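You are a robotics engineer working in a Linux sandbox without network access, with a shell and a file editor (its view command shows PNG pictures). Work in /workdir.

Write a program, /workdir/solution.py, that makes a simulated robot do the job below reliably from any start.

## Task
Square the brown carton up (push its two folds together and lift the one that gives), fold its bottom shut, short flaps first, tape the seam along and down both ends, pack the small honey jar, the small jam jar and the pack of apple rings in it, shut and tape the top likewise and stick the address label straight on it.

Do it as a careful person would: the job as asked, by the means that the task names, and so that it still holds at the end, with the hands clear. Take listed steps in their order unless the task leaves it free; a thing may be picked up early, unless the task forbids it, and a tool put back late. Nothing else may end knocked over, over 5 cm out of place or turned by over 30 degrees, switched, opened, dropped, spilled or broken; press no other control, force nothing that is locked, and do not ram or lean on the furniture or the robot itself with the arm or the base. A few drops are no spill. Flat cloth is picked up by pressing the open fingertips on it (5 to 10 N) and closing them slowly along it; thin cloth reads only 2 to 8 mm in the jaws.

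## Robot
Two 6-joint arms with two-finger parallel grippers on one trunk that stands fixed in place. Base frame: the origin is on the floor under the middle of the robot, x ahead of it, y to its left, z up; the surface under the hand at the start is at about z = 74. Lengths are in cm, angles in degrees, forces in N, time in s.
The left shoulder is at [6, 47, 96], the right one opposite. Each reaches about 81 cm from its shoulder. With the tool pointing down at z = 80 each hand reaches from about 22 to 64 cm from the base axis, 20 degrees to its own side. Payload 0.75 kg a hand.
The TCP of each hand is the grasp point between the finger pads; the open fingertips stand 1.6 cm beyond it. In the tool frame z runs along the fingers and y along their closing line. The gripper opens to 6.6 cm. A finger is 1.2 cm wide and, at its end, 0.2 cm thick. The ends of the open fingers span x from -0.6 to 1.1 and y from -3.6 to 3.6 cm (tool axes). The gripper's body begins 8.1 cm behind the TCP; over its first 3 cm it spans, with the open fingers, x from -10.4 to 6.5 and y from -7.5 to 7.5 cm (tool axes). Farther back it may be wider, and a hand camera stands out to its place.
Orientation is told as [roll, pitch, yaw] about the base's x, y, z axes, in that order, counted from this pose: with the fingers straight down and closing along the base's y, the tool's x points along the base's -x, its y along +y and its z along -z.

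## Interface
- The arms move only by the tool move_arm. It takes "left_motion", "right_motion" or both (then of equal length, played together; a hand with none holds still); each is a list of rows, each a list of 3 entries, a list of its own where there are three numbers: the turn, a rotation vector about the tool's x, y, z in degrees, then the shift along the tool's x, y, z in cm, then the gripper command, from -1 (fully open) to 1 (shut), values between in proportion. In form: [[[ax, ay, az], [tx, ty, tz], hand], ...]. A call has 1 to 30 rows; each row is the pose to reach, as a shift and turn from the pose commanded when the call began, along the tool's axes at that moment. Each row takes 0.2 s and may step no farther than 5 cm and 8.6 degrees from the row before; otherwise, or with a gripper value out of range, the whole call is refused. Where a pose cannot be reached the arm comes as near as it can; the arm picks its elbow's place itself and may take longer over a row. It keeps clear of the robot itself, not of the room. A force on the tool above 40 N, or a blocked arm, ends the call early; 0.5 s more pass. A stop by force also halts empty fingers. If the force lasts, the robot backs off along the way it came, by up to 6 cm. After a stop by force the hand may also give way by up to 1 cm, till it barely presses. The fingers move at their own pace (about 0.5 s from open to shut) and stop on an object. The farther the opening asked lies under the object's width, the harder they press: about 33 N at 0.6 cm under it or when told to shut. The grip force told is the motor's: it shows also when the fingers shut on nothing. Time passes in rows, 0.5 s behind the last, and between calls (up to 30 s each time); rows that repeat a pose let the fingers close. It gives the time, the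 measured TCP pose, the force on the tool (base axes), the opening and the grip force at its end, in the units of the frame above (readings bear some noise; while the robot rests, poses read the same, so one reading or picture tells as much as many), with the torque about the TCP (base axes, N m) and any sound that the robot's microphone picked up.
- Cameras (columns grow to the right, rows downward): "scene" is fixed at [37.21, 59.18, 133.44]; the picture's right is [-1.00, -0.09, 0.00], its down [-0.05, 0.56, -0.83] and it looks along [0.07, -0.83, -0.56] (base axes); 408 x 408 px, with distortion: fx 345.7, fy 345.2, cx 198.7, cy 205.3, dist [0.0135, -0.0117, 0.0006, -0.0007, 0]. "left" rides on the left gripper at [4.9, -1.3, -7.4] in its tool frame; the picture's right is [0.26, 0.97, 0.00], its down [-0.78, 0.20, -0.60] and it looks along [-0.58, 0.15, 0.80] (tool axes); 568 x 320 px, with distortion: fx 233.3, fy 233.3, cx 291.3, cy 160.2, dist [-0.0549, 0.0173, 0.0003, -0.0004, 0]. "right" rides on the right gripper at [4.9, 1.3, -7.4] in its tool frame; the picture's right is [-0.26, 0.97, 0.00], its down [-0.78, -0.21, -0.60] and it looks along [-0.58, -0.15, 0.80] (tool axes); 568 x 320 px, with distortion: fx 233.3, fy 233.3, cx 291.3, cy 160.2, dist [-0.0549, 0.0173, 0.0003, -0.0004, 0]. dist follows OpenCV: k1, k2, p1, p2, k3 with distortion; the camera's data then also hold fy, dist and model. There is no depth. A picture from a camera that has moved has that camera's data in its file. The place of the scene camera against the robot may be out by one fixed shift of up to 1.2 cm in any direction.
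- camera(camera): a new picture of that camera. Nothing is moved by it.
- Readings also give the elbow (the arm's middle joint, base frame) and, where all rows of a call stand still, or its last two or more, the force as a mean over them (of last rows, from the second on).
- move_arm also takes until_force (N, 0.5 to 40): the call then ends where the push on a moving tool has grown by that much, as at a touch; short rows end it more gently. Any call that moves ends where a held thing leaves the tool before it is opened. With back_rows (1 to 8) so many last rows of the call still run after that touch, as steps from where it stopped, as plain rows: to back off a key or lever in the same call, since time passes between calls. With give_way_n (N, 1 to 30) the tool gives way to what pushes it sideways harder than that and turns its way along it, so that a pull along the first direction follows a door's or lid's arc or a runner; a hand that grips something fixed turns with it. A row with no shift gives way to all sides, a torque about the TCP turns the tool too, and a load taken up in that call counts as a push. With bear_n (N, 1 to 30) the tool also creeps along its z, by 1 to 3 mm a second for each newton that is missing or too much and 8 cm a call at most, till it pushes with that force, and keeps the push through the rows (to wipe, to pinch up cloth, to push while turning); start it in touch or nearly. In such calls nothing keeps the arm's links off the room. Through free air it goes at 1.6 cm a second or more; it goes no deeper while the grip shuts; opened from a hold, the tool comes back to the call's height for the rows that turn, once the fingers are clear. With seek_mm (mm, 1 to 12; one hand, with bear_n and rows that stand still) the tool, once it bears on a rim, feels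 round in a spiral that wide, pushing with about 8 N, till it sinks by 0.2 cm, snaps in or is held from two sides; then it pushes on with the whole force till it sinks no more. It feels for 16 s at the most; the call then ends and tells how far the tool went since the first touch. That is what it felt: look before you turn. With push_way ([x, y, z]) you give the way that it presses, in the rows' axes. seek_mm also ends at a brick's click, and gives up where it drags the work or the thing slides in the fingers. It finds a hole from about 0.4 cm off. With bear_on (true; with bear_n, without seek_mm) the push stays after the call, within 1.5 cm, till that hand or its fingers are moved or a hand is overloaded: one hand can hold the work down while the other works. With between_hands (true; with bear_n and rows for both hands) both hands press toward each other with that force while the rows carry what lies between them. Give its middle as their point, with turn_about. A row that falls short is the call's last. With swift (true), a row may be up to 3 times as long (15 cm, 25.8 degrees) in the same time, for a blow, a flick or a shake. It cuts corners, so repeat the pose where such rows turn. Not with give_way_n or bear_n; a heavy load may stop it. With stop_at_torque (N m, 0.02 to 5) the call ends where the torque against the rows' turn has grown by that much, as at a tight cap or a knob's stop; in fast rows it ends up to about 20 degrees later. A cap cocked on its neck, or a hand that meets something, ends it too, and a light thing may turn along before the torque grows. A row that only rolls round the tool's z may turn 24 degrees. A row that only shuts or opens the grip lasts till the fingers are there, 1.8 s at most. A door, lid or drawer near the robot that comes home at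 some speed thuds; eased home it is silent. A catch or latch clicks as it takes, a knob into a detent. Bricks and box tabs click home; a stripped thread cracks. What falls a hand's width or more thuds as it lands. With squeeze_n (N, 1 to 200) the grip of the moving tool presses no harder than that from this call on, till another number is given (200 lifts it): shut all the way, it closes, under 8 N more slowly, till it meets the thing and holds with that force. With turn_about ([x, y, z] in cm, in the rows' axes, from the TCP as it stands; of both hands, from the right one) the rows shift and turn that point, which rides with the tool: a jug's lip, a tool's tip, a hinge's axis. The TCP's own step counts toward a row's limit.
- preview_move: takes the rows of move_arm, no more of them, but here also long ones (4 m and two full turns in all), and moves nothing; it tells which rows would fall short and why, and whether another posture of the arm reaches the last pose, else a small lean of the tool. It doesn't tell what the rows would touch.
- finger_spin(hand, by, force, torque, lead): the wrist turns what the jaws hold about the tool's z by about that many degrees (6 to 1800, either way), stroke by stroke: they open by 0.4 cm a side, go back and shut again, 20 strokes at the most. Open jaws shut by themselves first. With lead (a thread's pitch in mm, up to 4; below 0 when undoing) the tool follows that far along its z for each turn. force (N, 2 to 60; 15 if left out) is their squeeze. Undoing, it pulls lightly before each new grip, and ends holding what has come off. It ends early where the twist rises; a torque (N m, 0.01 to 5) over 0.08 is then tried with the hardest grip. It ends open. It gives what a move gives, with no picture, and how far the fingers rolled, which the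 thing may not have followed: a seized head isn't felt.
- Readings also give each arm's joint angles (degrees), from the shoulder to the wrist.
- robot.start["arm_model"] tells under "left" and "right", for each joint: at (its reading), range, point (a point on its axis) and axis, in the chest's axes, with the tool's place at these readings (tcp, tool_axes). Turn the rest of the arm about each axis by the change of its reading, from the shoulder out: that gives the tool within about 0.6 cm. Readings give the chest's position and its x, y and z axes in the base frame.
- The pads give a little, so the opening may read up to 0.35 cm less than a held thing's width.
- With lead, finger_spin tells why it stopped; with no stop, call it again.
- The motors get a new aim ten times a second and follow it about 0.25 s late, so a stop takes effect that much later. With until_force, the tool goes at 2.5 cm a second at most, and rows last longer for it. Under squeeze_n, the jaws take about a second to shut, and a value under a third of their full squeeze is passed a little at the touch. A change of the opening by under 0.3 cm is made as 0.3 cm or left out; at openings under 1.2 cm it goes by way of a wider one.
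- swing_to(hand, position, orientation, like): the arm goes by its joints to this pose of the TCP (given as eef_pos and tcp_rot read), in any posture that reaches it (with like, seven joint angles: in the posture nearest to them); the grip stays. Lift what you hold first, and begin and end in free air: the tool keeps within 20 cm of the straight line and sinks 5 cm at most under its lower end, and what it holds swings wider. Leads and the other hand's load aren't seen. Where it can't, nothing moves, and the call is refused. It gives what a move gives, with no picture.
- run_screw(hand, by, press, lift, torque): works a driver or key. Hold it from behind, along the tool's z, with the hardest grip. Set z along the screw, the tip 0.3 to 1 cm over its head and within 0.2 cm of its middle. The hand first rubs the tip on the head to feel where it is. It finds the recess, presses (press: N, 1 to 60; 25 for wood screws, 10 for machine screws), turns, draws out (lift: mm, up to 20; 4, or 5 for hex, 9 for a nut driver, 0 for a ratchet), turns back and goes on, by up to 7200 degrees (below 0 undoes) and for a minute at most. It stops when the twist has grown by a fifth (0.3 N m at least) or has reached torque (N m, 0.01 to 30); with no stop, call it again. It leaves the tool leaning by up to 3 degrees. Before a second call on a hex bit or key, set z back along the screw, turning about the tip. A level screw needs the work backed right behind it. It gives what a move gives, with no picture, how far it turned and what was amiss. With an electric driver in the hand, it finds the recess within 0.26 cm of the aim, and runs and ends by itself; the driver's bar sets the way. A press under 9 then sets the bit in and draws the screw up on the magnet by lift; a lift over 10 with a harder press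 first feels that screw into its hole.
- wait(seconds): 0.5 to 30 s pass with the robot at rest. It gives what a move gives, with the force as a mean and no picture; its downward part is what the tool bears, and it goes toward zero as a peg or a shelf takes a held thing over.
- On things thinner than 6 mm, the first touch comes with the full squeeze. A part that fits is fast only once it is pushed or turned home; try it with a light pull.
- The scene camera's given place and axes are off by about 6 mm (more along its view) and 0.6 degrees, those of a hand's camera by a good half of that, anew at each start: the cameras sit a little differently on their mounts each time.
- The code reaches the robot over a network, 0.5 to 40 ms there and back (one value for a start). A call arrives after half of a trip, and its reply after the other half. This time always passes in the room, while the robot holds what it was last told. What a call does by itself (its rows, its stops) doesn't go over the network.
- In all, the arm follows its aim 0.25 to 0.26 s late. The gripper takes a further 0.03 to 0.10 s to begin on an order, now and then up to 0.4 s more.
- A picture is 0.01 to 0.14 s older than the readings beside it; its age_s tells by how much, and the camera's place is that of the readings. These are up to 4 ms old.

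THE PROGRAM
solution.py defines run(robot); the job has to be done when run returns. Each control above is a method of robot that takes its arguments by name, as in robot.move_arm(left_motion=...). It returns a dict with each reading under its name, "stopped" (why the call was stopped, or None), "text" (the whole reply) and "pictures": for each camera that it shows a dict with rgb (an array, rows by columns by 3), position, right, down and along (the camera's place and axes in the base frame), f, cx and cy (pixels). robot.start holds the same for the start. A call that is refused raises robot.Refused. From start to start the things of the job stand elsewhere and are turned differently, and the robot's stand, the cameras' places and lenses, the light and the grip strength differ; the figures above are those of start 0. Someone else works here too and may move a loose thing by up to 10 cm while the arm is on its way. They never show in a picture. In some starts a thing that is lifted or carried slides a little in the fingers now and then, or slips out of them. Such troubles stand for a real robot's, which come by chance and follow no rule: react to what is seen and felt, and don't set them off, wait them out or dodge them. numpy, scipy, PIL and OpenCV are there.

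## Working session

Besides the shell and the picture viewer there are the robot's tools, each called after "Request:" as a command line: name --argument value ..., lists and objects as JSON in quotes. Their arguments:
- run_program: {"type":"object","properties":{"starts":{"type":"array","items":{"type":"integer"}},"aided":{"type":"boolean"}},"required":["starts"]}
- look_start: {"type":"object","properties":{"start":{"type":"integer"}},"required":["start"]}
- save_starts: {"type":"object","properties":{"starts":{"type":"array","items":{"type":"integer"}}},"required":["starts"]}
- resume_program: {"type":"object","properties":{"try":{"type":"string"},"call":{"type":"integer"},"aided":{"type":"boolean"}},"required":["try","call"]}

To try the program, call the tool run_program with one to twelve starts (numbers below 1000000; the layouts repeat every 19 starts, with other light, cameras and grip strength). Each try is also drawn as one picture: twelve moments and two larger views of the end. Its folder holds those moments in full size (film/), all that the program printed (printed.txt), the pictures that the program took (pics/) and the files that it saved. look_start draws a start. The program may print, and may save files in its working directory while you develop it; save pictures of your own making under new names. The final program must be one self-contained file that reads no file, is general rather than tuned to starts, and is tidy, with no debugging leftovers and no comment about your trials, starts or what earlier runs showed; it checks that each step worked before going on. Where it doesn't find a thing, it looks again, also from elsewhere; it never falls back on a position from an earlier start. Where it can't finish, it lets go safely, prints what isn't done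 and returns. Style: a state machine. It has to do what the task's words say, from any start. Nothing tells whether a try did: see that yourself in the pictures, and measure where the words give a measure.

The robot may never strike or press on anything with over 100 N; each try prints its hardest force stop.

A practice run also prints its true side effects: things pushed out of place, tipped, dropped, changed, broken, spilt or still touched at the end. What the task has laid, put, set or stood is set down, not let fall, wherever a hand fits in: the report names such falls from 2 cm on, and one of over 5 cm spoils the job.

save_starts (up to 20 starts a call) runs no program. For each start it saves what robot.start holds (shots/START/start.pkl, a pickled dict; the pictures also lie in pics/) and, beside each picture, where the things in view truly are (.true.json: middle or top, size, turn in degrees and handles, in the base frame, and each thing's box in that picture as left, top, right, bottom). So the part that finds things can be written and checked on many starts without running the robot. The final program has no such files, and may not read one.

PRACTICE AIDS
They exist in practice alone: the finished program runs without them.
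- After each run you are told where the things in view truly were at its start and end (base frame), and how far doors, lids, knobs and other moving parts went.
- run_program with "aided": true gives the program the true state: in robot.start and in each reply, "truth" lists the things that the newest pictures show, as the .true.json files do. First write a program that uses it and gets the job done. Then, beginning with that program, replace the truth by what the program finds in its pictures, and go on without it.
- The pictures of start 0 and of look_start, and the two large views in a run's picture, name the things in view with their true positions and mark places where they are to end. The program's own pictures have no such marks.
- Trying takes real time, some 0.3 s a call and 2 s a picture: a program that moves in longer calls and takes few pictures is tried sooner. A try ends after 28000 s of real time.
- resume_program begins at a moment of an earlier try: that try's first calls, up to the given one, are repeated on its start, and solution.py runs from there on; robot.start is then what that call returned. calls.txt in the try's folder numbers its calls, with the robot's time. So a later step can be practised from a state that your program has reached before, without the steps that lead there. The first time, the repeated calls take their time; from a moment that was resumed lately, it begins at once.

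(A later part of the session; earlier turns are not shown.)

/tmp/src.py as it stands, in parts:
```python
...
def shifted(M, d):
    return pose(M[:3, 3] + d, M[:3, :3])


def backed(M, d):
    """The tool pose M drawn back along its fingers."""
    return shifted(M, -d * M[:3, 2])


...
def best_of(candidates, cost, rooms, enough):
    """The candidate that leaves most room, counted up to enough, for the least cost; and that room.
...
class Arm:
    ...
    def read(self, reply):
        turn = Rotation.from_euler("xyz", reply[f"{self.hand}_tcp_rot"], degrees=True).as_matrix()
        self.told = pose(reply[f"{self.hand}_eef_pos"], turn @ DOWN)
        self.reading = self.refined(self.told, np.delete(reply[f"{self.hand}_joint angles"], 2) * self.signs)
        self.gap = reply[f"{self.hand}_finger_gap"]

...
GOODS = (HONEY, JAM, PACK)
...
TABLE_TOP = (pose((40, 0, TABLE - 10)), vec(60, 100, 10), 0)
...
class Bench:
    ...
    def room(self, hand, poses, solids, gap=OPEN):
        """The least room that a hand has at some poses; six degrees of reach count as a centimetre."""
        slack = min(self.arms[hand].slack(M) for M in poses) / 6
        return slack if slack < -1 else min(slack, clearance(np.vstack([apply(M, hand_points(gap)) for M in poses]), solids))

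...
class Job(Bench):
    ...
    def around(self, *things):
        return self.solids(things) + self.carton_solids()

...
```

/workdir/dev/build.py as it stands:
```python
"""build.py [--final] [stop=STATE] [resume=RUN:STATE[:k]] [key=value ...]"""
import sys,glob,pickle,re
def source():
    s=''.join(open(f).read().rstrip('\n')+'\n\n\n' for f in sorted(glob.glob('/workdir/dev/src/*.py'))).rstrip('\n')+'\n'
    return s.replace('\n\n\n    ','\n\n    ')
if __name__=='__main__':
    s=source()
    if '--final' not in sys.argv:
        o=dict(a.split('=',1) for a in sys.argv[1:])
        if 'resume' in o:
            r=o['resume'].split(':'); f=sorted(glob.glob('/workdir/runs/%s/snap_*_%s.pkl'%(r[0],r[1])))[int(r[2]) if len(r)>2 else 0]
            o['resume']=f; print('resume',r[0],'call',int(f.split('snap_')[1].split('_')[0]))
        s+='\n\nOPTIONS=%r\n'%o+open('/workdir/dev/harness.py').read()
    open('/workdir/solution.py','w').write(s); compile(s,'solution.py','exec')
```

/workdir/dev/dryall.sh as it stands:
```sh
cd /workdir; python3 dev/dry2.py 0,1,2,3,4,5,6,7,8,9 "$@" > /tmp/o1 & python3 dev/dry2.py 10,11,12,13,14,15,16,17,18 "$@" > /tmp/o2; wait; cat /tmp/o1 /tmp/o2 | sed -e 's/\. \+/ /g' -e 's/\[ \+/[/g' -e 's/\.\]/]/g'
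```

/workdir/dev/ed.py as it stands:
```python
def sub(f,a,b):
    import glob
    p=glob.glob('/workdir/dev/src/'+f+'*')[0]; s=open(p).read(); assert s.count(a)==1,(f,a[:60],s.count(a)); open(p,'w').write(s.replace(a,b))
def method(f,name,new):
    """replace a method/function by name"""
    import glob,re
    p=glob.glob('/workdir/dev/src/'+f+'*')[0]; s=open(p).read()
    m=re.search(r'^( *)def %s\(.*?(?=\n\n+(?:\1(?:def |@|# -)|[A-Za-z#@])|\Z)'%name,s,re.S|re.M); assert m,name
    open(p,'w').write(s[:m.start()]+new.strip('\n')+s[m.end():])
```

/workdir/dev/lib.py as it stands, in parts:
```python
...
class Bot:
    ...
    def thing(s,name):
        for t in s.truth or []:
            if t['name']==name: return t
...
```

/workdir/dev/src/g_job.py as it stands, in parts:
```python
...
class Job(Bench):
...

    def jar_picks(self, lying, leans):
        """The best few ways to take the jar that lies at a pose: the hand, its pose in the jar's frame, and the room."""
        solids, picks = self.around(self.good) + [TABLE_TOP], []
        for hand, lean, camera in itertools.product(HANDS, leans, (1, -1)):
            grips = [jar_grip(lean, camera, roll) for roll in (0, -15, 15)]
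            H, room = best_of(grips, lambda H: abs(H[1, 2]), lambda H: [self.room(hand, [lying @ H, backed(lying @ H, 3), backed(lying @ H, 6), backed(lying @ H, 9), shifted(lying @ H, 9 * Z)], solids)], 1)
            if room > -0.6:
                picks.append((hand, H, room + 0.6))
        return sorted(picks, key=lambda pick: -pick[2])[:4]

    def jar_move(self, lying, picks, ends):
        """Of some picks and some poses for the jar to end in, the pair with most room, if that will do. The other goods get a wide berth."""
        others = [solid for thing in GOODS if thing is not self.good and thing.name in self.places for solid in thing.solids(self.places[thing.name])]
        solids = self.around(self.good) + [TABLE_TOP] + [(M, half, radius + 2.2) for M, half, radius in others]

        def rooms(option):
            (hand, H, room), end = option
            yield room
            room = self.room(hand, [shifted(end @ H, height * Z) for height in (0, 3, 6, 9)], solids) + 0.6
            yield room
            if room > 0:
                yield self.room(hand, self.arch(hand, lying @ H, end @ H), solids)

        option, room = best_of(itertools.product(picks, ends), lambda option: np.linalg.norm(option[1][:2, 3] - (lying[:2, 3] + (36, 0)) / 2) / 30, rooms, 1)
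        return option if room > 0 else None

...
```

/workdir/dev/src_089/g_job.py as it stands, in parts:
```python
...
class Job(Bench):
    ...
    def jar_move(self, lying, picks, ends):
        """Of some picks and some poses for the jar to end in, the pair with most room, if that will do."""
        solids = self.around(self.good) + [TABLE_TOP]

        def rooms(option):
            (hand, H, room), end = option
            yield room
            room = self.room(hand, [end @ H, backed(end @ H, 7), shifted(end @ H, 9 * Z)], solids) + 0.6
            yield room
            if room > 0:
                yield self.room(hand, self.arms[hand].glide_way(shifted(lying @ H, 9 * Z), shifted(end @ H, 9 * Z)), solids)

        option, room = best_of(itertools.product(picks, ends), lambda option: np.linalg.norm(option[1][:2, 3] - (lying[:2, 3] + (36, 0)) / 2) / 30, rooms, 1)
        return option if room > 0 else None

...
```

```bash
cd /workdir && cat > /tmp/e.py <<'E'
exec(open('/workdir/dev/ed.py').read())
sub('g','''    def jar_picks(self, lying, leans):''','''    def jar_solids(self):
        """What a hand at the lying jar has to stay clear of. The other goods topple easily and get a wide berth."""
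        others = [solid for thing in GOODS if thing is not self.good and thing.name in self.places for solid in thing.solids(self.places[thing.name])]
        return self.around(self.good) + [TABLE_TOP] + [(M, half, radius + 2 * (self.visits["make_way"] < 5)) for M, half, radius in others]

    def jar_picks(self, lying, leans):''')
sub('g','''solids, picks = self.around(self.good) + [TABLE_TOP], []''','''solids, picks = self.jar_solids(), []''')
sub('g','''the pair with most room, if that will do. The other goods get a wide berth."""
        others = [solid for thing in GOODS if thing is not self.good and thing.name in self.places for solid in thing.solids(self.places[thing.name])]
        solids = self.around(self.good) + [TABLE_TOP] + [(M, half, radius + 2.2) for M, half, radius in others]
''','''the pair with most room, if that will do."""
        solids = self.jar_solids()
''')
sub('g','''            H, room = best_of(grips, lambda H: abs(H[1, 2]), lambda H: [self.room(hand, [lying @ H, backed(lying @ H, 3), backed(lying @ H, 6), backed(lying @ H, 9), shifted(lying @ H, 9 * Z)], solids)], 1)
''','''            H, room = best_of(grips, lambda H: abs(H[1, 2]),
                              lambda H: [self.room(hand, [backed(lying @ H, back) for back in (0, 3, 6, 9)] + [shifted(lying @ H, 9 * Z)], solids)], 1)
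''')
E
python3 /tmp/e.py; python3 /tmp/a.py | tail -28 | sed 's/np.float64//g' | cut -c1-150; (timeout 500 python3 dev/dryjar.py 1 30 > /tmp/o1 & timeout 500 python3 dev/dryjar.py 2 30 > /tmp/o2; wait; cat /tmp/o1 /tmp/o2 | cut -c1-260)
```

```text
 [ 0.    0.    0.    1.  ]] [-57.71  43.99  82.58  46.45  30.6  -99.59]
left 
M [[-0.96 -0.06  0.26 47.14]
 [-0.05  1.    0.01  0.99]
 [-0.26  0.   -0.97 76.3 ]
 [ 0.    0.    0.    1.  ]] 
N [[ 0.    1.   -0.   48.  ]
 [ 0.97 -0.   -0.26  1.6 ]
 [-0.26  0.   -0.97 76.45]
 [ 0.    0.    0.    1.  ]]
[44.82  0.86 84.99] [-54.06  53.73  45.22  13.14  73.22 -60.16] [(7.1), (9.5), (9.0)] 83.3
[47.14  0.99 76.3 ] [-52.15  64.76  40.35  13.39  66.8  -59.72] [(3.4), (6.3), (5.5)] 74.6
[47.14  0.99 85.3 ] [-52.15  58.57  35.21  12.57  77.84 -57.06] [(8.2), (11.2), (7.0)] 83.6
[47.19  1.07 85.18] [-51.45  58.39  35.53  10.59  77.55 -48.28] [(8.3), (11.2), (6.7)] 83.4
[47.23  1.15 85.09] [-50.75  58.22  35.84   8.61  77.25 -39.5 ] [(8.6), (11.3), (6.3)] 83.3
[47.28  1.22 85.02] [-50.05  58.04  36.16   6.63  76.96 -30.72] [(9.0), (11.6), (6.1)] 83.3
[47.33  1.28 84.98] [-49.35  57.87  36.48   4.65  76.66 -21.94] [(9.5), (11.7), (6.0)] 83.2
[47.39  1.34 84.96] [-48.65  57.69  36.79   2.67  76.37 -13.16] [(10.0), (11.7), (6.0)] 83.2
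[47.45  1.39 84.96] [-47.96  57.52  37.11   0.69  76.07  -4.38] [(10.6), (11.6), (5.9)] 83.3
[47.52  1.43 84.98] [-47.26  57.34  37.43  -1.29  75.78   4.4 ] [(10.7), (11.8), (5.8)] 83.3
[47.6   1.47 85.03] [-46.56  57.17  37.74  -3.27  75.48  13.18] [(10.7), (11.8), (5.8)] 83.3
[47.68  1.51 85.1 ] [-45.86  56.99  38.06  -5.25  75.19  21.96] [(10.5), (11.4), (5.9)] 83.3
[47.78  1.54 85.2 ] [-45.16  56.82  38.38  -7.23  74.89  30.74] [(9.9), (11.2), (6.0)] 83.4
[47.88  1.57 85.31] [-44.47  56.65  38.69  -9.21  74.6   39.52] [(9.4), (11.1), (6.1)] 83.6
[48.    1.6  85.45] [-43.77  56.47  39.01 -11.19  74.31  48.3 ] [(9.0), (11.1), (6.2)] 83.7
[48.    1.6  76.45] [-43.77  62.92  43.76 -12.07  63.33  50.72] [(4.5), (6.7), (2.2)] 74.7
[48.    1.6  80.45] [-43.77  59.39  42.94 -11.66  67.59  49.74] [(6.1), (8.7), (3.6)] 78.7
find_good
7 L5 [ 48. -11. 132.] way>choose_good way>choose_good way>[ 37. -31.] 4s
9 L12 [50.  3. 35.] way>choose_good 4s
10 L6 [  47.   -8. -152.] way>choose_good way>choose_good way>[ 33. -27.] 6s
14 L16 [ 52.  -3. 110.] stand_jar['rooml -1.1@2383', 'q5l 0.7@2383'] 2s
19 L7 [ 55. -15.  92.] way>choose_good way>choose_good way>[ 33. -25.] 5s
21 L1 [ 40.  -2. -43.] way>choose_good way>choose_good way>[ 35. -27.] 4s
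25 L15 [ 55. -18.  77.] way>choose_good way>choose_good way>[ 33. -29.] 5s
ok 30 of 30
2 L16 [  47.  -13. -113.] way>choose_good way>choose_good way>[ 33. -30.] 5s
5 L1 [49. -5. 42.] way>choose_good way>choose_good way>[ 33. -23.] 5s
7 L9 [ 32.  13. 160.] way>choose_good 2s
8 L12 [ 45.   0. 141.] way>choose_good 4s
9 L4 [40. -0. -2.] way>choose_good 4s
12 L17 [ 43.  -4. 176.] way>choose_good way>choose_good way>[ 37. -29.] 4s
15 L4 [ 52. -17. 160.] way>choose_good way>choose_good way>[ 32. -25.] 4s
20 L9 [ 51. -14. 140.] way>choose_good way>[ 33. -27.] 3s
ok 30 of 30
```

```bash
cd /workdir && for d in runs/0[5-8]*_start*; do f=$d/full.txt; [ -f $f ] || f=$d/printed.txt; n=$(grep -E "^(>> )?(put_in|hand_over|stand_jar).*(left the tool|does not hold)" $f | wc -l); if [ $n -gt 0 ]; then echo "$d $n: $(grep -E "^(>> )?(put_in|hand_over|stand_jar).*(left the tool|does not hold)" $f | cut -c1-50 | head -2 | tr '\n' '|') => $(tail -1 $d/printed.txt | cut -c1-50)"; grep -A12 -E "^>> (put_in|hand_over).*(left the tool|does not hold)" $f | grep moved | head -2; fi; done 2>/dev/null | cut -c1-230; ls -d runs/08[3679]_start* | wc -l
```

```text
runs/069_start23 1: >> put_in: the right hand, open by 2.08 cm, does n| => 
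     moved 561 small honey jar (34 1 77) (31 10 77) 134.0 0
     moved 596 small honey jar (31 10 77) (34 1 77) -136.0 0
runs/076_start200 1: >> put_in: stopped in row 5 (right hand): the held| => 
     moved 476 small honey jar (31 2 77) (39 -13 97) -121.0 0
     moved 486 small honey jar (39 -13 97) (39 -11 78) -120.0 0
runs/084_start304 1: >> put_in: stopped in row 9 (right hand): the held| => 
     moved 557 small honey jar (32 1 77) (28 -4 76) -41.0 91
runs/084_start314 1: >> hand_over: stopped in row 4 (left hand): the he| => 
     moved 579 pack of apple rings (31 10 78) (37 3 78) 50.0 0
     moved 595 pack of apple rings (37 3 78) (41 -18 96) 33.0 1
runs/085_start313 8: >> put_in: the right hand, open by 0.0 cm, does no|>> put_in: the right hand, open by 0.0 cm, does no| => 
     moved 1220 pack of apple rings (32 3 78) (26 2 78) -55.0 11
     moved 1301 pack of apple rings (26 2 78) (38 -18 96) -149.0 12
runs/086_start406 1: put_in: stopped in row 5 (right hand): the held th| => The label lies 0 degrees off the seam's direction.
runs/086_start408 1: hand_over: stopped in row 4 (left hand): the held | => The label lies 0 degrees off the seam's direction.
runs/087_start429 1: put_in: stopped in row 7 (right hand): the held th| => Not finished: the goods are not all packed; its to
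runs/088_start413 1: >> hand_over: stopped in row 4 (left hand): the he| => 
     moved 701 small jam jar (37 12 78) (34 1 77) -104.0 0
     moved 717 small jam jar (34 1 77) (38 -16 97) -176.0 1
runs/088_start429 1: >> put_in: stopped in row 5 (right hand): the held| => 
     moved 648 pack of apple rings (34 2 78) (40 -17 97) -147.0 1
     moved 658 pack of apple rings (40 -17 97) (42 -18 78) -147.0 0
runs/089_start437 1: put_in: stopped in row 7 (right hand): the held th| => Not finished: the goods are not all packed; its to
48
```

```bash
cd /workdir && for d in runs/08[3679]_start*; do echo "${d#runs/}: $(cat $d/printed.txt | cut -c1-46 | uniq -c | sed 's/^ *1 //; s/^ *//' | head -7 | tr '\n' '|')"; done | cut -c1-330
```

```text
083_start300: The label lies 1 degrees off the seam's direct|
083_start301: take_stock: not found: pack of apple rings|The label lies 1 degrees off the seam's direct|
083_start302: The label lies 0 degrees off the seam's direct|
083_start303: 3 take_stock: not found: pack of apple rings|The label lies 0 degrees off the seam's direct|
083_start304: check_tape: the tape is incomplete|The label lies 1 degrees off the seam's direct|
083_start305: The label lies 0 degrees off the seam's direct|
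083_start306: The label lies 0 degrees off the seam's direct|
083_start307: 8 take_stock: not found: pack of apple rings|The label lies 0 degrees off the seam's direct|
083_start308: The label lies 1 degrees off the seam's direct|
083_start309: check_tape: the tape is incomplete|The label lies 2 degrees off the seam's direct|
083_start310: The label lies 0 degrees off the seam's direct|
083_start311: 2 check_tape: the tape is incomplete|The label lies 1 degrees off the seam's direct|
086_start400: The label lies 1 degrees off the seam's direct|
086_start401: The label lies 1 degrees off the seam's direct|
086_start402: The label lies 1 degrees off the seam's direct|
086_start403: The label lies 2 degrees off the seam's direct|
086_start404: The label lies 2 degrees off the seam's direct|
086_start405: put_in: the right hand is held up on its way t|The label lies 1 degrees off the seam's direct|
086_start406: put_in: stopped in row 5 (right hand): the hel|The label lies 0 degrees off the seam's direct|
086_start407: take_stock: not found: jam jar|10 find_good: the fallen jam jar is not found|find_good: tried too often|Not finished: the goods are not all packed; it|
086_start408: hand_over: stopped in row 4 (left hand): the h|The label lies 0 degrees off the seam's direct|
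086_start409: The label lies 1 degrees off the seam's direct|
086_start410: tape: stopped in row 9 (right hand): the arm w|2 return_gun: stopped in row 3 (right hand): the|return_gun: stopped in row 2 (right hand): the|2 return_gun: stopped in row 3 (right hand): the|2 return_gun: stopped in row 27 (right hand): th|3 return_gun: stopped in row 26 (right hand): th|return_gun: tried too ofte
086_start411: align: stopped in row 7 (right hand): the forc|The label lies 1 degrees off the seam's direct|
087_start412: The label lies 0 degrees off the seam's direct|
087_start413: tape: stopped in row 8 (right hand): the held |5 check_tape: the tape is incomplete|return_gun: stopped in row 8 (right hand): the|The label lies 2 degrees off the seam's direct|
087_start414: put_in: the pack of apple rings had to be look|The label lies 0 degrees off the seam's direct|
087_start415: take_stock: not found: pack of apple rings|3 check_tape: the tape is incomplete|The label lies 1 degrees off the seam's direct|
087_start416: take_gun: stopped in row 6 (right hand): the h|put_in: the honey jar had to be looked for ane|The label lies 1 degrees off the seam's direct|
087_start417: The label lies 0 degrees off the seam's direct|
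087_start418: The label lies 1 degrees off the seam's direct|
087_start422: put_in: the jam jar had to be looked for anew|The label lies 1 degrees off the seam's direct|
087_start423: tape: stopped in row 4 (left hand): the force |10 drag_gun: there is no room to fetch the tape g|drag_gun: tried too often|Not finished: its bottom is not taped shut; th|
087_start425: The label lies 0 degrees off the seam's direct|
087_start426: The label lies 1 degrees off the seam's direct|
087_start429: put_in: stopped in row 7 (right hand): the hel|8 find_good: the fallen jam jar is not found|find_good: tried too often|Not finished: the goods are not all packed; it|
089_start430: align: stopped in row 7 (right hand): the forc|The label lies 0 degrees off the seam's direct|
089_start431: The label lies 2 degrees off the seam's direct|
089_start432: The label lies 1 degrees off the seam's direct|
089_start433: The label lies 0 degrees off the seam's direct|
089_start434: The label lies 0 degrees off the seam's direct|
089_start435: turn_over: stopped in row 3 (right hand): the |The label lies 1 degrees off the seam's direct|
089_start436: The label lies 1 degrees off the seam's direct|
089_start437: put_in: stopped in row 7 (right hand): the hel|take_stock: not found: jam jar|13 find_good: the fallen jam jar is not found|find_good: tried too often|Not finished: the goods are not all packed; it|
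089_start438: 12 put_in: swing_to was refused: it found no way |put_in: tried too often|Not finished: the goods are not all packed; it|
089_start439: The label lies 0 degrees off the seam's direct|
089_start440: return_gun: stopped (left hand): the force on |The label lies 1 degrees off the seam's direct|
089_start441: The label lies 1 degrees off the seam's direct|
```

```bash
cd /workdir && cat dev/utape.py | cut -c1-250; timeout 550 python3 dev/utape.py 089 430 431 432 433 434 435 436 439 440 441
```

```text
"""utape.py RUN starts.. : unrolled tape pictures of unaided runs at each check_tape -> view/a.png"""
exec(open('/workdir/dev/ulib.py').read())
def checks(u):
    k=[(n,u.files[n]) for n in u.ns]; out=[]
    for i in range(30,len(k)-5):
        if ''.join(e[0] for _,e in k[i:i+6])=='slrlrs': out.append([n for n,_ in k[i:i+5]])
    return out
def at_check(u,ns,rim):
    job=u.job; job.pictures=[u.pic(n) for n in ns[:3]]; job.carton=job.before=vec(39,-17,-50,rim,90,90,90,90,90)
    place,_,sup=job.match_carton(); job.carton=place; job.pictures+=[u.pic(n) for n in ns[3:]]
    return place,sup
if __name__=='__main__':
    rows=[]
    for st in sys.argv[2:]:
        u=U('%s_start%s'%(sys.argv[1],st)); C=checks(u)
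        for ns in C:
            i=C.index(ns); bottom=all(C[j+1][0]-C[j][0]<170 for j in range(i))
            place,sup=at_check(u,ns,RIM_ON_FLAPS if bottom else RIM_ON_BOTTOM)
            print(st,ns[0],place[:4].round(1),sup.sum(0),f0(100*u.job.tape_seen()),flush=True)
            K=int(os.environ.get("K",9)); im=np.hstack([unrolled(u.job.pictures[3],u.job.frame,K)[2*K:-2*K,:20*K],unrolled(u.job.pictures[4],u.job.frame,K)[2*K:-2*K,20*K:]]); im[:6]=np.hstack([unrolled(u.job.pictures[3],u.job.frame,K)[:6]]); cv2.putT
    sheet(rows,int(os.environ.get('C',3)))
430 457 [ 39.9 -17.4 -50.2  90.7] [340 383] (45 51 58 61 62 61 58 57 57 53 53 46 27 20)
430 792 [ 40.2 -17.5 -49.1  83.7] [326 308] (26 31 65 60 59 60 57 58 60 58 57 57 37 31)
431 407 [ 39.9 -18.5 -52.6  90.8] [384 434] (53 61 63 65 61 60 60 64 60 60 58 60 48 38)
431 747 [ 39.8 -17.6 -49.8  83.8] [289 295] (22 28 65 63 61 61 58 61 60 62 57 57 36 34)
432 378 [ 40.6 -18.4 -50.8  90.7] [337 362] (43 48 64 61 59 58 60 59 55 53 50 47 30 26)
432 713 [ 39.6 -17.6 -48.8  83.7] [285 293] (24 35 60 57 55 58 57 57 55 58 52 57 37 31)
433 371 [ 39.7 -17.2 -52.   90.7] [365 385] (48 52 63 65 61 58 56 55 56 55 54 55 29 26)
433 725 [ 38.2 -17.6 -50.3  83.8] [321 286] (29 32 63 61 62 62 60 57 57 54 54 54 32 27)
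434 473 [ 38.2 -20.  -45.2  90.7] [348 389] (48 49 57 60 57 57 58 60 58 57 55 51 27 23)
434 851 [ 37.4 -19.7 -45.7  83.8] [333 319] (25 34 68 61 59 59 60 58 57 57 56 56 26 23)
435 377 [ 39.6 -17.1 -49.4  90.8] [345 409] (58 62 66 62 61 61 59 59 59 57 59 59 64 61)
435 715 [ 40.1 -17.9 -50.   83.8] [305 303] (37 52 65 64 64 60 59 59 59 58 60 59 43 38)
436 373 [ 40.4 -17.9 -51.3  90.7] [385 425] (44 48 61 61 62 60 60 58 56 55 52 48 22 19)
436 713 [ 39.5 -17.5 -49.1  83.8] [322 325] (26 30 60 57 58 58 58 58 57 56 55 57 35 31)
439 480 [ 41.2 -19.3 -52.8  90.7] [318 342] (48 53 62 59 58 60 60 58 58 56 55 52 27 24)
439 774 [ 40.1 -17.7 -49.3  83.7] [298 289] (13 23 63 59 58 59 58 58 57 57 57 56 25 22)
440 366 [ 39.8 -17.6 -48.3  90.8] [344 371] (40 51 65 62 63 63 61 62 60 56 53 47 34 30)
440 697 [ 39.7 -17.7 -47.9  83.8] [315 304] (19 25 68 64 61 62 61 61 60 61 60 60 38 34)
441 416 [ 40.5 -16.3 -49.7  90.8] [307 344] (34 41 71 62 61 64 62 60 62 57 52 43 24 21)
441 752 [ 38.7 -17.7 -50.5  83.9] [269 253] (24 29 68 65 57 60 63 60 60 60 60 59 36 31)
```

View /workdir/view/a.png

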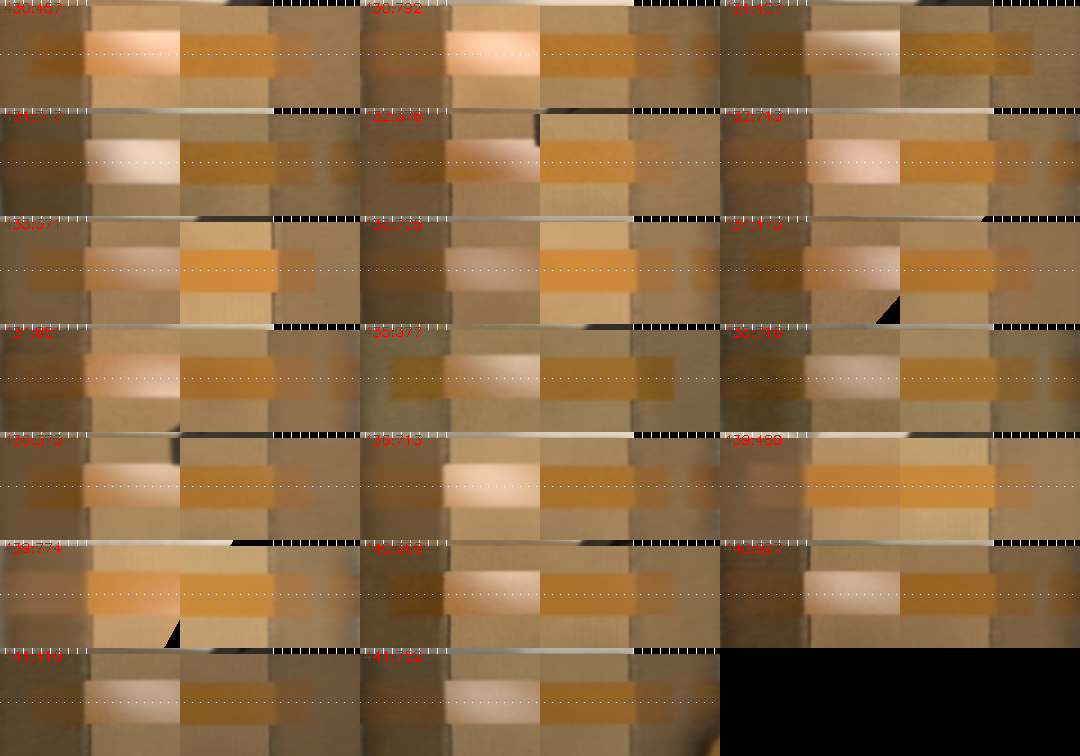

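```bash
cd /workdir && (bash dev/dryall.sh | grep -c FAIL); python3 dev/build.py --final && cp solution.py dev/final_090.py && cp -r dev/src dev/src_090 && wc solution.py
```

```text
0
  2517  16509 131316 solution.py
```

Request:
run_program --starts '[437,438,442,443,444,445,446,447,448,449,450,451]'

```text
start 437: the program ran to its end; ended at 1441 s after 904 calls; force stops 0; side effects: none; picture: runs/090_start437/film.png
truly, at the start (base frame, cm): brown carton middle [49.7, -12.4, 74.2], turned -120.0 degrees; small honey jar middle [46.4, 12.6, 78.2], turned -84.0 degrees; brown carton inside top [46.1, -10.3, 81.3], turned -120.0 degrees; small jam jar middle [39.1, 11.8, 78.2], turned -84.0 degrees; pack of apple rings middle [31.8, 11.1, 78.3], turned -84.0 degrees; address label middle [58.0, 11.1, 81.5], turned -87.0 degrees; farm goods board middle [39.1, 11.8, 74.4], turned -84.0 degrees; brown carton back bottom flap middle [35.5, -20.3, 75.1], turned to 0.0 degrees (shut 90.0, open 0.0); brown carton front bottom flap middle [42.5, -8.2, 74.2], turned to 0.0 degrees (shut 90.0, open 0.0); brown carton left bottom flap middle [44.3, -5.8, 74.8], turned to 0.0 degrees (shut 90.0, open 0.0); brown carton right bottom flap middle [34.3, -23.1, 74.4], turned to -0.0 degrees (shut 90.0, open 0.0); brown carton back wall middle [42.8, -24.5, 75.1], turned to 178.0 degrees (shut 90.0, open 0.0); brown carton left wall middle [51.2, -9.8, 74.8], turned to 2.0 degrees (shut 90.0, open 0.0); brown carton right wall middle [41.2, -27.1, 74.4], turned to 2.0 degrees (shut 90.0, open 0.0); label feeder middle [61.5, 11.3, 77.7], turned -87.0 degrees; brown carton back top flap middle [50.0, -28.7, 75.1], turned to 0.0 degrees (shut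 90.0, open 0.0)
truly, at the end (base frame, cm): brown carton middle [44.9, -13.5, 79.0], turned -50.0 degrees; address label middle [42.0, -16.1, 84.0], turned -139.0 degrees; farm goods board middle [39.1, 11.9, 74.4], turned -84.0 degrees; label feeder middle [61.5, 11.3, 77.7], turned -87.0 degrees; brown carton left top flap middle [35.2, -13.1, 83.4], turned to 89.9 degrees (shut 90.0, open 0.0); brown carton front top flap middle [42.2, -15.8, 83.8], turned to 90.3 degrees (shut 90.0, open 0.0); brown carton left wall middle [32.9, -10.4, 79.0], turned to 89.7 degrees (shut 90.0, open 0.0); brown carton right top flap middle [43.7, -23.2, 83.4], turned to 89.9 degrees (shut 90.0, open 0.0); brown carton back top flap middle [36.7, -20.6, 83.8], turned to 90.2 degrees (shut 90.0, open 0.0); red tape gun middle [45.0, -47.4, 76.9], turned 8.0 degrees; brown carton right wall middle [46.0, -26.0, 79.0], turned to 89.7 degrees (shut 90.0, open 0.0)
truly, parts that move: brown carton back bottom flap turns from 90 (shut) to 0 (open) degrees: 0 at the start, -1.5 to 90.3 on the way, 90 at the end; brown carton front bottom flap turns from 90 (shut) to 0 (open) degrees: 0 at the start, 0 to 90.4 on the way, 90 at the end; brown carton left bottom flap turns from 90 (shut) to 0 (open) degrees: 0 at the start, -0.1 to 102.2 on the way, 89.7 at the end; brown carton right bottom flap turns from 90 (shut) to 0 (open) degrees: -0 at the start, -0.1 to 102.9 on the way, 89.7 at the end; brown carton back wall turns from 90 (shut) to 0 (open) degrees: 178 at the start, 45 to 178 on the way, 90.3 at the end; brown carton left wall turns from 90 (shut) to 0 (open) degrees: 2 at the start, 2 to 135 on the way, 89.7 at the end; brown carton right wall turns from 90 (shut) to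 0 (open) degrees: 2 at the start, 2 to 135 on the way, 89.7 at the end; brown carton back top flap turns from 90 (shut) to 0 (open) degrees: 0 at the start, -0.2 to 90.4 on the way, 90.2 at the end
take_gun: stopped in row 13 (right hand): the held thing left the tool; the commanded pose is now the measured one
The label lies 0 degrees off the seam's direction.

start 438: the program ran to its end; ended at 1199 s after 769 calls; force stops 1, the hardest at 47 N; side effects: none; picture: runs/090_start438/film.png
truly, at the start (base frame, cm): small honey jar middle [34.6, 4.4, 78.2], turned -168.0 degrees; brown carton inside top [45.3, -12.3, 81.3], turned -112.0 degrees; small jam jar middle [33.1, 11.5, 78.2], turned -168.0 degrees; pack of apple rings middle [31.5, 18.7, 78.3], turned -168.0 degrees; address label middle [53.9, 9.0, 81.5], turned -63.0 degrees; farm goods board middle [33.1, 11.5, 74.4], turned -168.0 degrees; brown carton front bottom flap middle [41.5, -10.7, 74.2], turned to 0.0 degrees (shut 90.0, open 0.0); brown carton left bottom flap middle [43.0, -8.1, 74.8], turned to 0.0 degrees (shut 90.0, open 0.0); brown carton back bottom flap middle [36.2, -23.7, 75.1], turned to 0.0 degrees (shut 90.0, open 0.0); brown carton right bottom flap middle [35.4, -26.6, 74.4], turned to -0.0 degrees (shut 90.0, open 0.0); brown carton left wall middle [50.4, -11.1, 74.8], turned to 2.0 degrees (shut 90.0, open 0.0); brown carton back wall middle [43.9, -26.8, 75.1], turned to 178.0 degrees (shut 90.0, open 0.0); label feeder middle [57.0, 10.6, 77.7], turned -63.0 degrees; brown carton right wall middle [42.8, -29.6, 74.4], turned to 2.0 degrees (shut 90.0, open 0.0); brown carton left top flap middle [57.8, -14.1, 74.8], turned to 0.0 degrees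 (shut 90.0, open 0.0); brown carton front top flap middle [57.0, -17.1, 74.2], turned to 0.0 degrees (shut 90.0, open 0.0)
truly, at the end (base frame, cm): brown carton middle [44.8, -15.6, 79.0], turned -45.0 degrees; address label middle [42.1, -18.4, 84.0], turned -133.0 degrees; label feeder middle [57.0, 10.6, 77.7], turned -63.0 degrees; farm goods board middle [33.1, 11.5, 74.4], turned -168.0 degrees; brown carton right top flap middle [44.4, -25.4, 83.4], turned to 90.0 degrees (shut 90.0, open 0.0); brown carton back top flap middle [37.2, -23.2, 83.8], turned to 90.2 degrees (shut 90.0, open 0.0); brown carton front top flap middle [42.3, -18.1, 83.8], turned to 90.3 degrees (shut 90.0, open 0.0); red tape gun middle [44.5, -46.1, 76.9], turned 3.0 degrees; brown carton right wall middle [46.9, -27.9, 79.0], turned to 89.6 degrees (shut 90.0, open 0.0); brown carton back wall middle [34.7, -25.7, 79.0], turned to 90.4 degrees (shut 90.0, open 0.0); brown carton left top flap middle [35.1, -16.0, 83.4], turned to 90.0 degrees (shut 90.0, open 0.0)
truly, parts that move: brown carton front bottom flap turns from 90 (shut) to 0 (open) degrees: 0 at the start, 0 to 90.4 on the way, 90 at the end; brown carton left bottom flap turns from 90 (shut) to 0 (open) degrees: 0 at the start, -0.1 to 102.8 on the way, 89.7 at the end; brown carton back bottom flap turns from 90 (shut) to 0 (open) degrees: 0 at the start, -1.5 to 90.3 on the way, 90 at the end; brown carton right bottom flap turns from 90 (shut) to 0 (open) degrees: -0 at the start, -0.1 to 104.3 on the way, 89.7 at the end; brown carton left wall turns from 90 (shut) to 0 (open) degrees: 2 at the start, 2 to 135 on the way, 89.6 at the end; brown carton back wall turns from 90 (shut) to 0 (open) degrees: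 178 at the start, 45 to 178 on the way, 90.4 at the end; brown carton right wall turns from 90 (shut) to 0 (open) degrees: 2 at the start, 2 to 135 on the way, 89.6 at the end; brown carton left top flap turns from 90 (shut) to 0 (open) degrees: 0 at the start, -2.3 to 102.6 on the way, 90 at the end
The label lies 2 degrees off the seam's direction.

start 442: the program ran to its end; ended at 1803 s after 1365 calls; force stops 1, the hardest at 40 N; side effects: parcel honey on the floor; parcel honey was dropped, not set down; picture: runs/090_start442/film.png
truly, at the start (base frame, cm): small honey jar middle [51.8, 5.9, 78.2], turned -119.0 degrees; brown carton inside top [49.6, -19.5, 81.3], turned -92.0 degrees; small jam jar middle [45.5, 9.5, 78.2], turned -119.0 degrees; pack of apple rings middle [39.0, 13.1, 78.3], turned -119.0 degrees; address label middle [63.1, 9.8, 81.5], turned -111.0 degrees; brown carton left bottom flap middle [45.9, -16.3, 74.8], turned to 0.0 degrees (shut 90.0, open 0.0); brown carton front bottom flap middle [45.5, -19.3, 74.2], turned to 0.0 degrees (shut 90.0, open 0.0); brown carton back bottom flap middle [45.1, -33.3, 75.1], turned to 0.0 degrees (shut 90.0, open 0.0); brown carton left wall middle [53.9, -16.6, 74.8], turned to 2.0 degrees (shut 90.0, open 0.0)
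truly, at the end (base frame, cm): brown carton middle [44.1, -12.3, 79.0], turned -49.0 degrees; brown carton inside top [38.7, -17.0, 74.8], turned -49.0 degrees; small jam jar middle [45.5, 9.5, 78.2], turned -119.0 degrees; pack of apple rings middle [39.0, 13.1, 78.3], turned -119.0 degrees; address label middle [63.1, 9.8, 81.5], turned -111.0 degrees; brown carton left top flap middle [32.0, -9.2, 87.0], turned to 0.0 degrees (shut 90.0, open 0.0); brown carton front top flap middle [44.1, -12.3, 87.4], turned to 0.8 degrees (shut 90.0, open 0.0); brown carton left wall middle [32.0, -9.2, 79.0], turned to 89.7 degrees (shut 90.0, open 0.0); brown carton back top flap middle [33.2, -21.7, 87.4], turned to 0.1 degrees (shut 90.0, open 0.0); brown carton left bottom flap middle [34.4, -11.9, 74.6], turned to 89.9 degrees (shut 90.0, open 0.0); brown carton right top flap middle [45.3, -24.7, 87.0], turned to -0.0 degrees (shut 90.0, open 0.0); brown carton back wall middle [33.2, -21.7, 79.0], turned to 90.3 degrees (shut 90.0, open 0.0); farm goods board middle [45.5, 9.5, 74.4], turned -119.0 degrees; brown carton front bottom flap middle [41.4, -14.6, 74.2], turned to 90.2 degrees (shut 90.0, open 0.0); brown carton back bottom flap middle [35.9, -19.4, 74.2], turned to 90.2 degrees (shut 90.0, open 0.0); brown carton right wall middle [45.3, -24.7, 79.0], turned to 89.7 degrees (shut 90.0, open 0.0)
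truly, parts that move: brown carton left bottom flap turns from 90 (shut) to 0 (open) degrees: 0 at the start, 0 to 103.3 on the way, 89.9 at the end; brown carton front bottom flap turns from 90 (shut) to 0 (open) degrees: 0 at the start, -0.9 to 90.4 on the way, 90.2 at the end; brown carton back bottom flap turns from 90 (shut) to 0 (open) degrees: 0 at the start, -1.8 to 90.3 on the way, 90.2 at the end; brown carton left wall turns from 90 (shut) to 0 (open) degrees: 2 at the start, 2 to 135 on the way, 89.7 at the end; brown carton back wall turns from 90 (shut) to 0 (open) degrees: 178 at the start, 45 to 178 on the way, 90.3 at the end; brown carton right wall turns from 90 (shut) to 0 (open) degrees: 2 at the start, 2 to 135 on the way, 89.7 at the end; brown carton left top flap turns from 90 (shut) to 0 (open) degrees: 0 at the start, 0 to 0 on the way, 0 at the end; brown carton front top flap turns from 90 (shut) to 0 (open) degrees: 0 at the start, -0.9 to 1.7 on the way, 0.8 at the end
put_in: stopped in row 8 (right hand): the held thing left the tool; the commanded pose is now the measured one
find_good: the fallen honey jar is not found
find_good: the fallen honey jar is not found
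find_good: the fallen honey jar is not found
find_good: the fallen honey jar is not found
find_good: the fallen honey jar is not found
find_good: the fallen honey jar is not found
find_good: the fallen honey jar is not found
find_good: the fallen honey jar is not found
find_good: the fallen honey jar is not found
find_good: the fallen honey jar is not found
find_good: the fallen honey jar is not found
find_good: the fallen honey jar is not found
find_good: the fallen honey jar is not found
find_good: the fallen honey jar is not found
find_good: the fallen honey jar is not found
find_good: the fallen honey jar is not found
recover: tried too often
Not finished: the goods are not all packed; its top is not taped shut; the label is not stuck on

start 443: the program ran to its end; ended at 1231 s after 776 calls; force stops 1, the hardest at 44 N; side effects: none; picture: runs/090_start443/film.png
truly, at the start (base frame, cm): small honey jar middle [30.5, 23.9, 78.2], turned 7.0 degrees; brown carton inside top [41.1, -8.5, 81.3], turned -98.0 degrees; small jam jar middle [31.4, 16.7, 78.2], turned 7.0 degrees; pack of apple rings middle [32.3, 9.4, 78.3], turned 7.0 degrees; address label middle [57.7, 14.6, 81.5], turned -74.0 degrees; brown carton left bottom flap middle [37.8, -5.0, 74.8], turned to 0.0 degrees (shut 90.0, open 0.0); brown carton front bottom flap middle [37.0, -7.9, 74.2], turned to 0.0 degrees (shut 90.0, open 0.0); farm goods board middle [31.4, 16.7, 74.4], turned 7.0 degrees; brown carton left wall middle [45.7, -6.0, 74.8], turned to 2.0 degrees (shut 90.0, open 0.0); brown carton back bottom flap middle [35.1, -21.8, 75.1], turned to 0.0 degrees (shut 90.0, open 0.0); brown carton back wall middle [43.4, -22.9, 75.1], turned to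 178.0 degrees (shut 90.0, open 0.0); brown carton right bottom flap middle [35.1, -24.8, 74.4], turned to -0.0 degrees (shut 90.0, open 0.0); brown carton left top flap middle [53.6, -7.1, 74.8], turned to 0.0 degrees (shut 90.0, open 0.0); brown carton right wall middle [43.0, -25.9, 74.4], turned to 2.0 degrees (shut 90.0, open 0.0); brown carton front top flap middle [53.6, -10.2, 74.2], turned to 0.0 degrees (shut 90.0, open 0.0); brown carton back top flap middle [51.7, -24.0, 75.1], turned to 0.0 degrees (shut 90.0, open 0.0)
truly, at the end (base frame, cm): brown carton middle [45.3, -12.9, 79.0], turned -50.0 degrees; address label middle [42.2, -15.6, 84.0], turned -140.0 degrees; farm goods board middle [31.4, 16.7, 74.4], turned 7.0 degrees; label feeder middle [61.0, 15.5, 77.7], turned -74.0 degrees; brown carton left top flap middle [35.6, -12.6, 83.4], turned to 90.0 degrees (shut 90.0, open 0.0); brown carton front top flap middle [42.6, -15.2, 83.8], turned to 90.3 degrees (shut 90.0, open 0.0); brown carton left wall middle [33.2, -9.9, 79.0], turned to 89.6 degrees (shut 90.0, open 0.0); brown carton right top flap middle [44.1, -22.7, 83.4], turned to 90.0 degrees (shut 90.0, open 0.0); brown carton back top flap middle [37.1, -20.0, 83.8], turned to 90.2 degrees (shut 90.0, open 0.0); red tape gun middle [43.9, -43.7, 76.9], turned 8.0 degrees; brown carton right wall middle [46.5, -25.4, 79.0], turned to 89.6 degrees (shut 90.0, open 0.0)
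truly, parts that move: brown carton left bottom flap turns from 90 (shut) to 0 (open) degrees: 0 at the start, -0.2 to 102.6 on the way, 89.7 at the end; brown carton front bottom flap turns from 90 (shut) to 0 (open) degrees: 0 at the start, 0 to 90.4 on the way, 90 at the end; brown carton left wall turns from 90 (shut) to 0 (open) degrees: 2 at the start, 2 to 135 on the way, 89.6 at the end; brown carton back bottom flap turns from 90 (shut) to 0 (open) degrees: 0 at the start, -1.5 to 90.3 on the way, 90 at the end; brown carton back wall turns from 90 (shut) to 0 (open) degrees: 178 at the start, 45 to 178 on the way, 90.4 at the end; brown carton right bottom flap turns from 90 (shut) to 0 (open) degrees: -0 at the start, -0 to 105 on the way, 89.7 at the end; brown carton left top flap turns from 90 (shut) to 0 (open) degrees: 0 at the start, -2.6 to 102.3 on the way, 90 at the end; brown carton right wall turns from 90 (shut) to 0 (open) degrees: 2 at the start, 2 to 135 on the way, 89.6 at the end
The label lies 0 degrees off the seam's direction.

start 444: the program ran to its end; ended at 1169 s after 753 calls; force stops 0; side effects: none; picture: runs/090_start444/film.png
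truly, at the start (base frame, cm): brown carton middle [50.6, -15.6, 74.2], turned -70.0 degrees; small honey jar middle [45.4, 9.5, 78.2], turned -89.0 degrees; brown carton inside top [46.7, -17.1, 81.3], turned -70.0 degrees; small jam jar middle [38.1, 9.4, 78.2], turned -89.0 degrees; pack of apple rings middle [30.7, 9.3, 78.3], turned -89.0 degrees; address label middle [57.6, 8.6, 81.5], turned -89.0 degrees; brown carton left bottom flap middle [42.1, -15.6, 74.8], turned to 0.0 degrees (shut 90.0, open 0.0); brown carton front bottom flap middle [42.8, -18.5, 74.2], turned to 0.0 degrees (shut 90.0, open 0.0); brown carton left wall middle [49.6, -12.8, 74.8], turned to 2.0 degrees (shut 90.0, open 0.0); brown carton back bottom flap middle [47.6, -31.6, 75.1], turned to 0.0 degrees (shut 90.0, open 0.0); farm goods board middle [38.1, 9.4, 74.4], turned -89.0 degrees; brown carton back wall middle [55.5, -28.7, 75.1], turned to 178.0 degrees (shut 90.0, open 0.0); brown carton left top flap middle [57.1, -10.0, 74.8], turned to 0.0 degrees (shut 90.0, open 0.0); brown carton front top flap middle [58.5, -12.7, 74.2], turned to 0.0 degrees (shut 90.0, open 0.0); brown carton back top flap middle [63.3, -25.8, 75.1], turned to 0.0 degrees (shut 90.0, open 0.0)
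truly, at the end (base frame, cm): brown carton middle [42.0, -15.0, 79.0], turned -46.0 degrees; address label middle [39.2, -17.7, 84.0], turned -135.0 degrees; brown carton right top flap middle [41.6, -24.9, 83.4], turned to 89.9 degrees (shut 90.0, open 0.0); brown carton back top flap middle [34.4, -22.7, 83.8], turned to 90.2 degrees (shut 90.0, open 0.0); brown carton right wall middle [44.1, -27.4, 79.0], turned to 89.1 degrees (shut 90.0, open 0.0); brown carton front top flap middle [39.5, -17.5, 83.8], turned to 90.3 degrees (shut 90.0, open 0.0); brown carton back wall middle [31.9, -25.2, 79.0], turned to 90.9 degrees (shut 90.0, open 0.0); red tape gun middle [43.0, -55.4, 76.9], turned 9.0 degrees; brown carton left top flap middle [32.4, -15.4, 83.4], turned to 89.9 degrees (shut 90.0, open 0.0); farm goods board middle [38.1, 9.4, 74.4], turned -89.0 degrees; label feeder middle [61.1, 8.6, 77.7], turned -89.0 degrees; brown carton left wall middle [29.8, -12.9, 79.0], turned to 89.1 degrees (shut 90.0, open 0.0)
truly, parts that move: brown carton left bottom flap turns from 90 (shut) to 0 (open) degrees: 0 at the start, -0.1 to 100.6 on the way, 89.8 at the end; brown carton front bottom flap turns from 90 (shut) to 0 (open) degrees: 0 at the start, 0 to 90.3 on the way, 90 at the end; brown carton left wall turns from 90 (shut) to 0 (open) degrees: 2 at the start, 2 to 135 on the way, 89.1 at the end; brown carton back bottom flap turns from 90 (shut) to 0 (open) degrees: 0 at the start, -1.6 to 90.4 on the way, 90 at the end; brown carton back wall turns from 90 (shut) to 0 (open) degrees: 178 at the start, 45 to 178 on the way, 90.9 at the end; brown carton left top flap turns from 90 (shut) to 0 (open) degrees: 0 at the start, -0.2 to 101.2 on the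 way, 89.9 at the end; brown carton front top flap turns from 90 (shut) to 0 (open) degrees: 0 at the start, -1.2 to 90.4 on the way, 90.3 at the end; brown carton back top flap turns from 90 (shut) to 0 (open) degrees: 0 at the start, -0.5 to 90.4 on the way, 90.2 at the end
The label lies 1 degrees off the seam's direction.

start 445: the program ran to its end; ended at 1193 s after 750 calls; force stops 0; side effects: none; picture: runs/090_start445/film.png
truly, at the start (base frame, cm): brown carton middle [49.6, -10.2, 74.2], turned -86.0 degrees; small honey jar middle [50.3, 12.1, 78.2], turned -80.0 degrees; brown carton inside top [45.4, -10.5, 81.3], turned -86.0 degrees; small jam jar middle [43.1, 10.9, 78.2], turned -80.0 degrees; pack of apple rings middle [35.8, 9.6, 78.3], turned -80.0 degrees; address label middle [62.7, 11.4, 81.5], turned -83.0 degrees; farm goods board middle [43.1, 10.9, 74.4], turned -80.0 degrees; brown carton left bottom flap middle [41.4, -7.7, 74.8], turned to 0.0 degrees (shut 90.0, open 0.0); brown carton front bottom flap middle [41.2, -10.8, 74.2], turned to 0.0 degrees (shut 90.0, open 0.0); brown carton back bottom flap middle [42.2, -24.7, 75.1], turned to 0.0 degrees (shut 90.0, open 0.0); brown carton right bottom flap middle [42.7, -27.7, 74.4], turned to -0.0 degrees (shut 90.0, open 0.0); brown carton left wall middle [49.4, -7.2, 74.8], turned to 2.0 degrees (shut 90.0, open 0.0); brown carton back wall middle [50.5, -24.2, 75.1], turned to 178.0 degrees (shut 90.0, open 0.0)
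truly, at the end (base frame, cm): brown carton middle [44.2, -13.2, 79.0], turned -50.0 degrees; address label middle [41.1, -15.8, 84.0], turned -138.0 degrees; farm goods board middle [43.1, 10.9, 74.4], turned -80.0 degrees; brown carton left top flap middle [34.5, -12.8, 83.4], turned to 89.9 degrees (shut 90.0, open 0.0); brown carton front top flap middle [41.5, -15.5, 83.8], turned to 90.3 degrees (shut 90.0, open 0.0); brown carton left wall middle [32.2, -10.1, 79.0], turned to 89.4 degrees (shut 90.0, open 0.0); label feeder middle [66.2, 11.8, 77.7], turned -83.0 degrees; brown carton back top flap middle [36.0, -20.2, 83.8], turned to 90.2 degrees (shut 90.0, open 0.0); brown carton right top flap middle [43.0, -22.9, 83.4], turned to 90.0 degrees (shut 90.0, open 0.0); red tape gun middle [51.8, -44.8, 76.9], turned 7.0 degrees; brown carton right wall middle [45.3, -25.6, 79.0], turned to 89.4 degrees (shut 90.0, open 0.0)
truly, parts that move: brown carton left bottom flap turns from 90 (shut) to 0 (open) degrees: 0 at the start, 0 to 99.5 on the way, 89.7 at the end; brown carton front bottom flap turns from 90 (shut) to 0 (open) degrees: 0 at the start, -0.3 to 90.4 on the way, 90 at the end; brown carton back bottom flap turns from 90 (shut) to 0 (open) degrees: 0 at the start, -1.5 to 90.4 on the way, 90 at the end; brown carton right bottom flap turns from 90 (shut) to 0 (open) degrees: -0 at the start, -0.1 to 101.5 on the way, 89.7 at the end; brown carton left wall turns from 90 (shut) to 0 (open) degrees: 2 at the start, 2 to 135 on the way, 89.4 at the end; brown carton back wall turns from 90 (shut) to 0 (open) degrees: 178 at the start, 45 to 178 on the way, 90.6 at the end; brown carton left top flap turns from 90 (shut) to 0 (open) degrees: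 0 at the start, -1.9 to 100.1 on the way, 89.9 at the end; brown carton front top flap turns from 90 (shut) to 0 (open) degrees: 0 at the start, -1 to 90.4 on the way, 90.3 at the end
The label lies 2 degrees off the seam's direction.

start 446: the program ran to its end; ended at 1141 s after 715 calls; force stops 1, the hardest at 42 N; side effects: none; picture: runs/090_start446/film.png
truly, at the start (base frame, cm): brown carton middle [44.7, -21.6, 74.2], turned -103.0 degrees; small honey jar middle [46.3, 4.3, 78.2], turned -87.0 degrees; brown carton inside top [40.6, -20.7, 81.3], turned -103.0 degrees; small jam jar middle [39.0, 3.9, 78.2], turned -87.0 degrees; pack of apple rings middle [31.7, 3.6, 78.3], turned -87.0 degrees; address label middle [57.9, 2.1, 81.5], turned -116.0 degrees; farm goods board middle [39.0, 3.9, 74.4], turned -87.0 degrees; label feeder middle [61.1, 0.5, 77.7], turned -116.0 degrees; brown carton back bottom flap middle [33.5, -33.4, 75.1], turned to 0.0 degrees (shut 90.0, open 0.0); brown carton back wall middle [41.7, -35.2, 75.1], turned to 178.0 degrees (shut 90.0, open 0.0); brown carton right bottom flap middle [33.2, -36.4, 74.4], turned to -0.0 degrees (shut 90.0, open 0.0); brown carton right wall middle [41.0, -38.2, 74.4], turned to 2.0 degrees (shut 90.0, open 0.0); brown carton front bottom flap middle [36.5, -19.7, 74.2], turned to 0.0 degrees (shut 90.0, open 0.0); brown carton left bottom flap middle [37.6, -16.9, 74.8], turned to 0.0 degrees (shut 90.0, open 0.0); brown carton left wall middle [45.4, -18.7, 74.8], turned to 2.0 degrees (shut 90.0, open 0.0); brown carton back top flap middle [49.8, -37.1, 75.1], turned to 0.0 degrees (shut 90.0, open 0.0)
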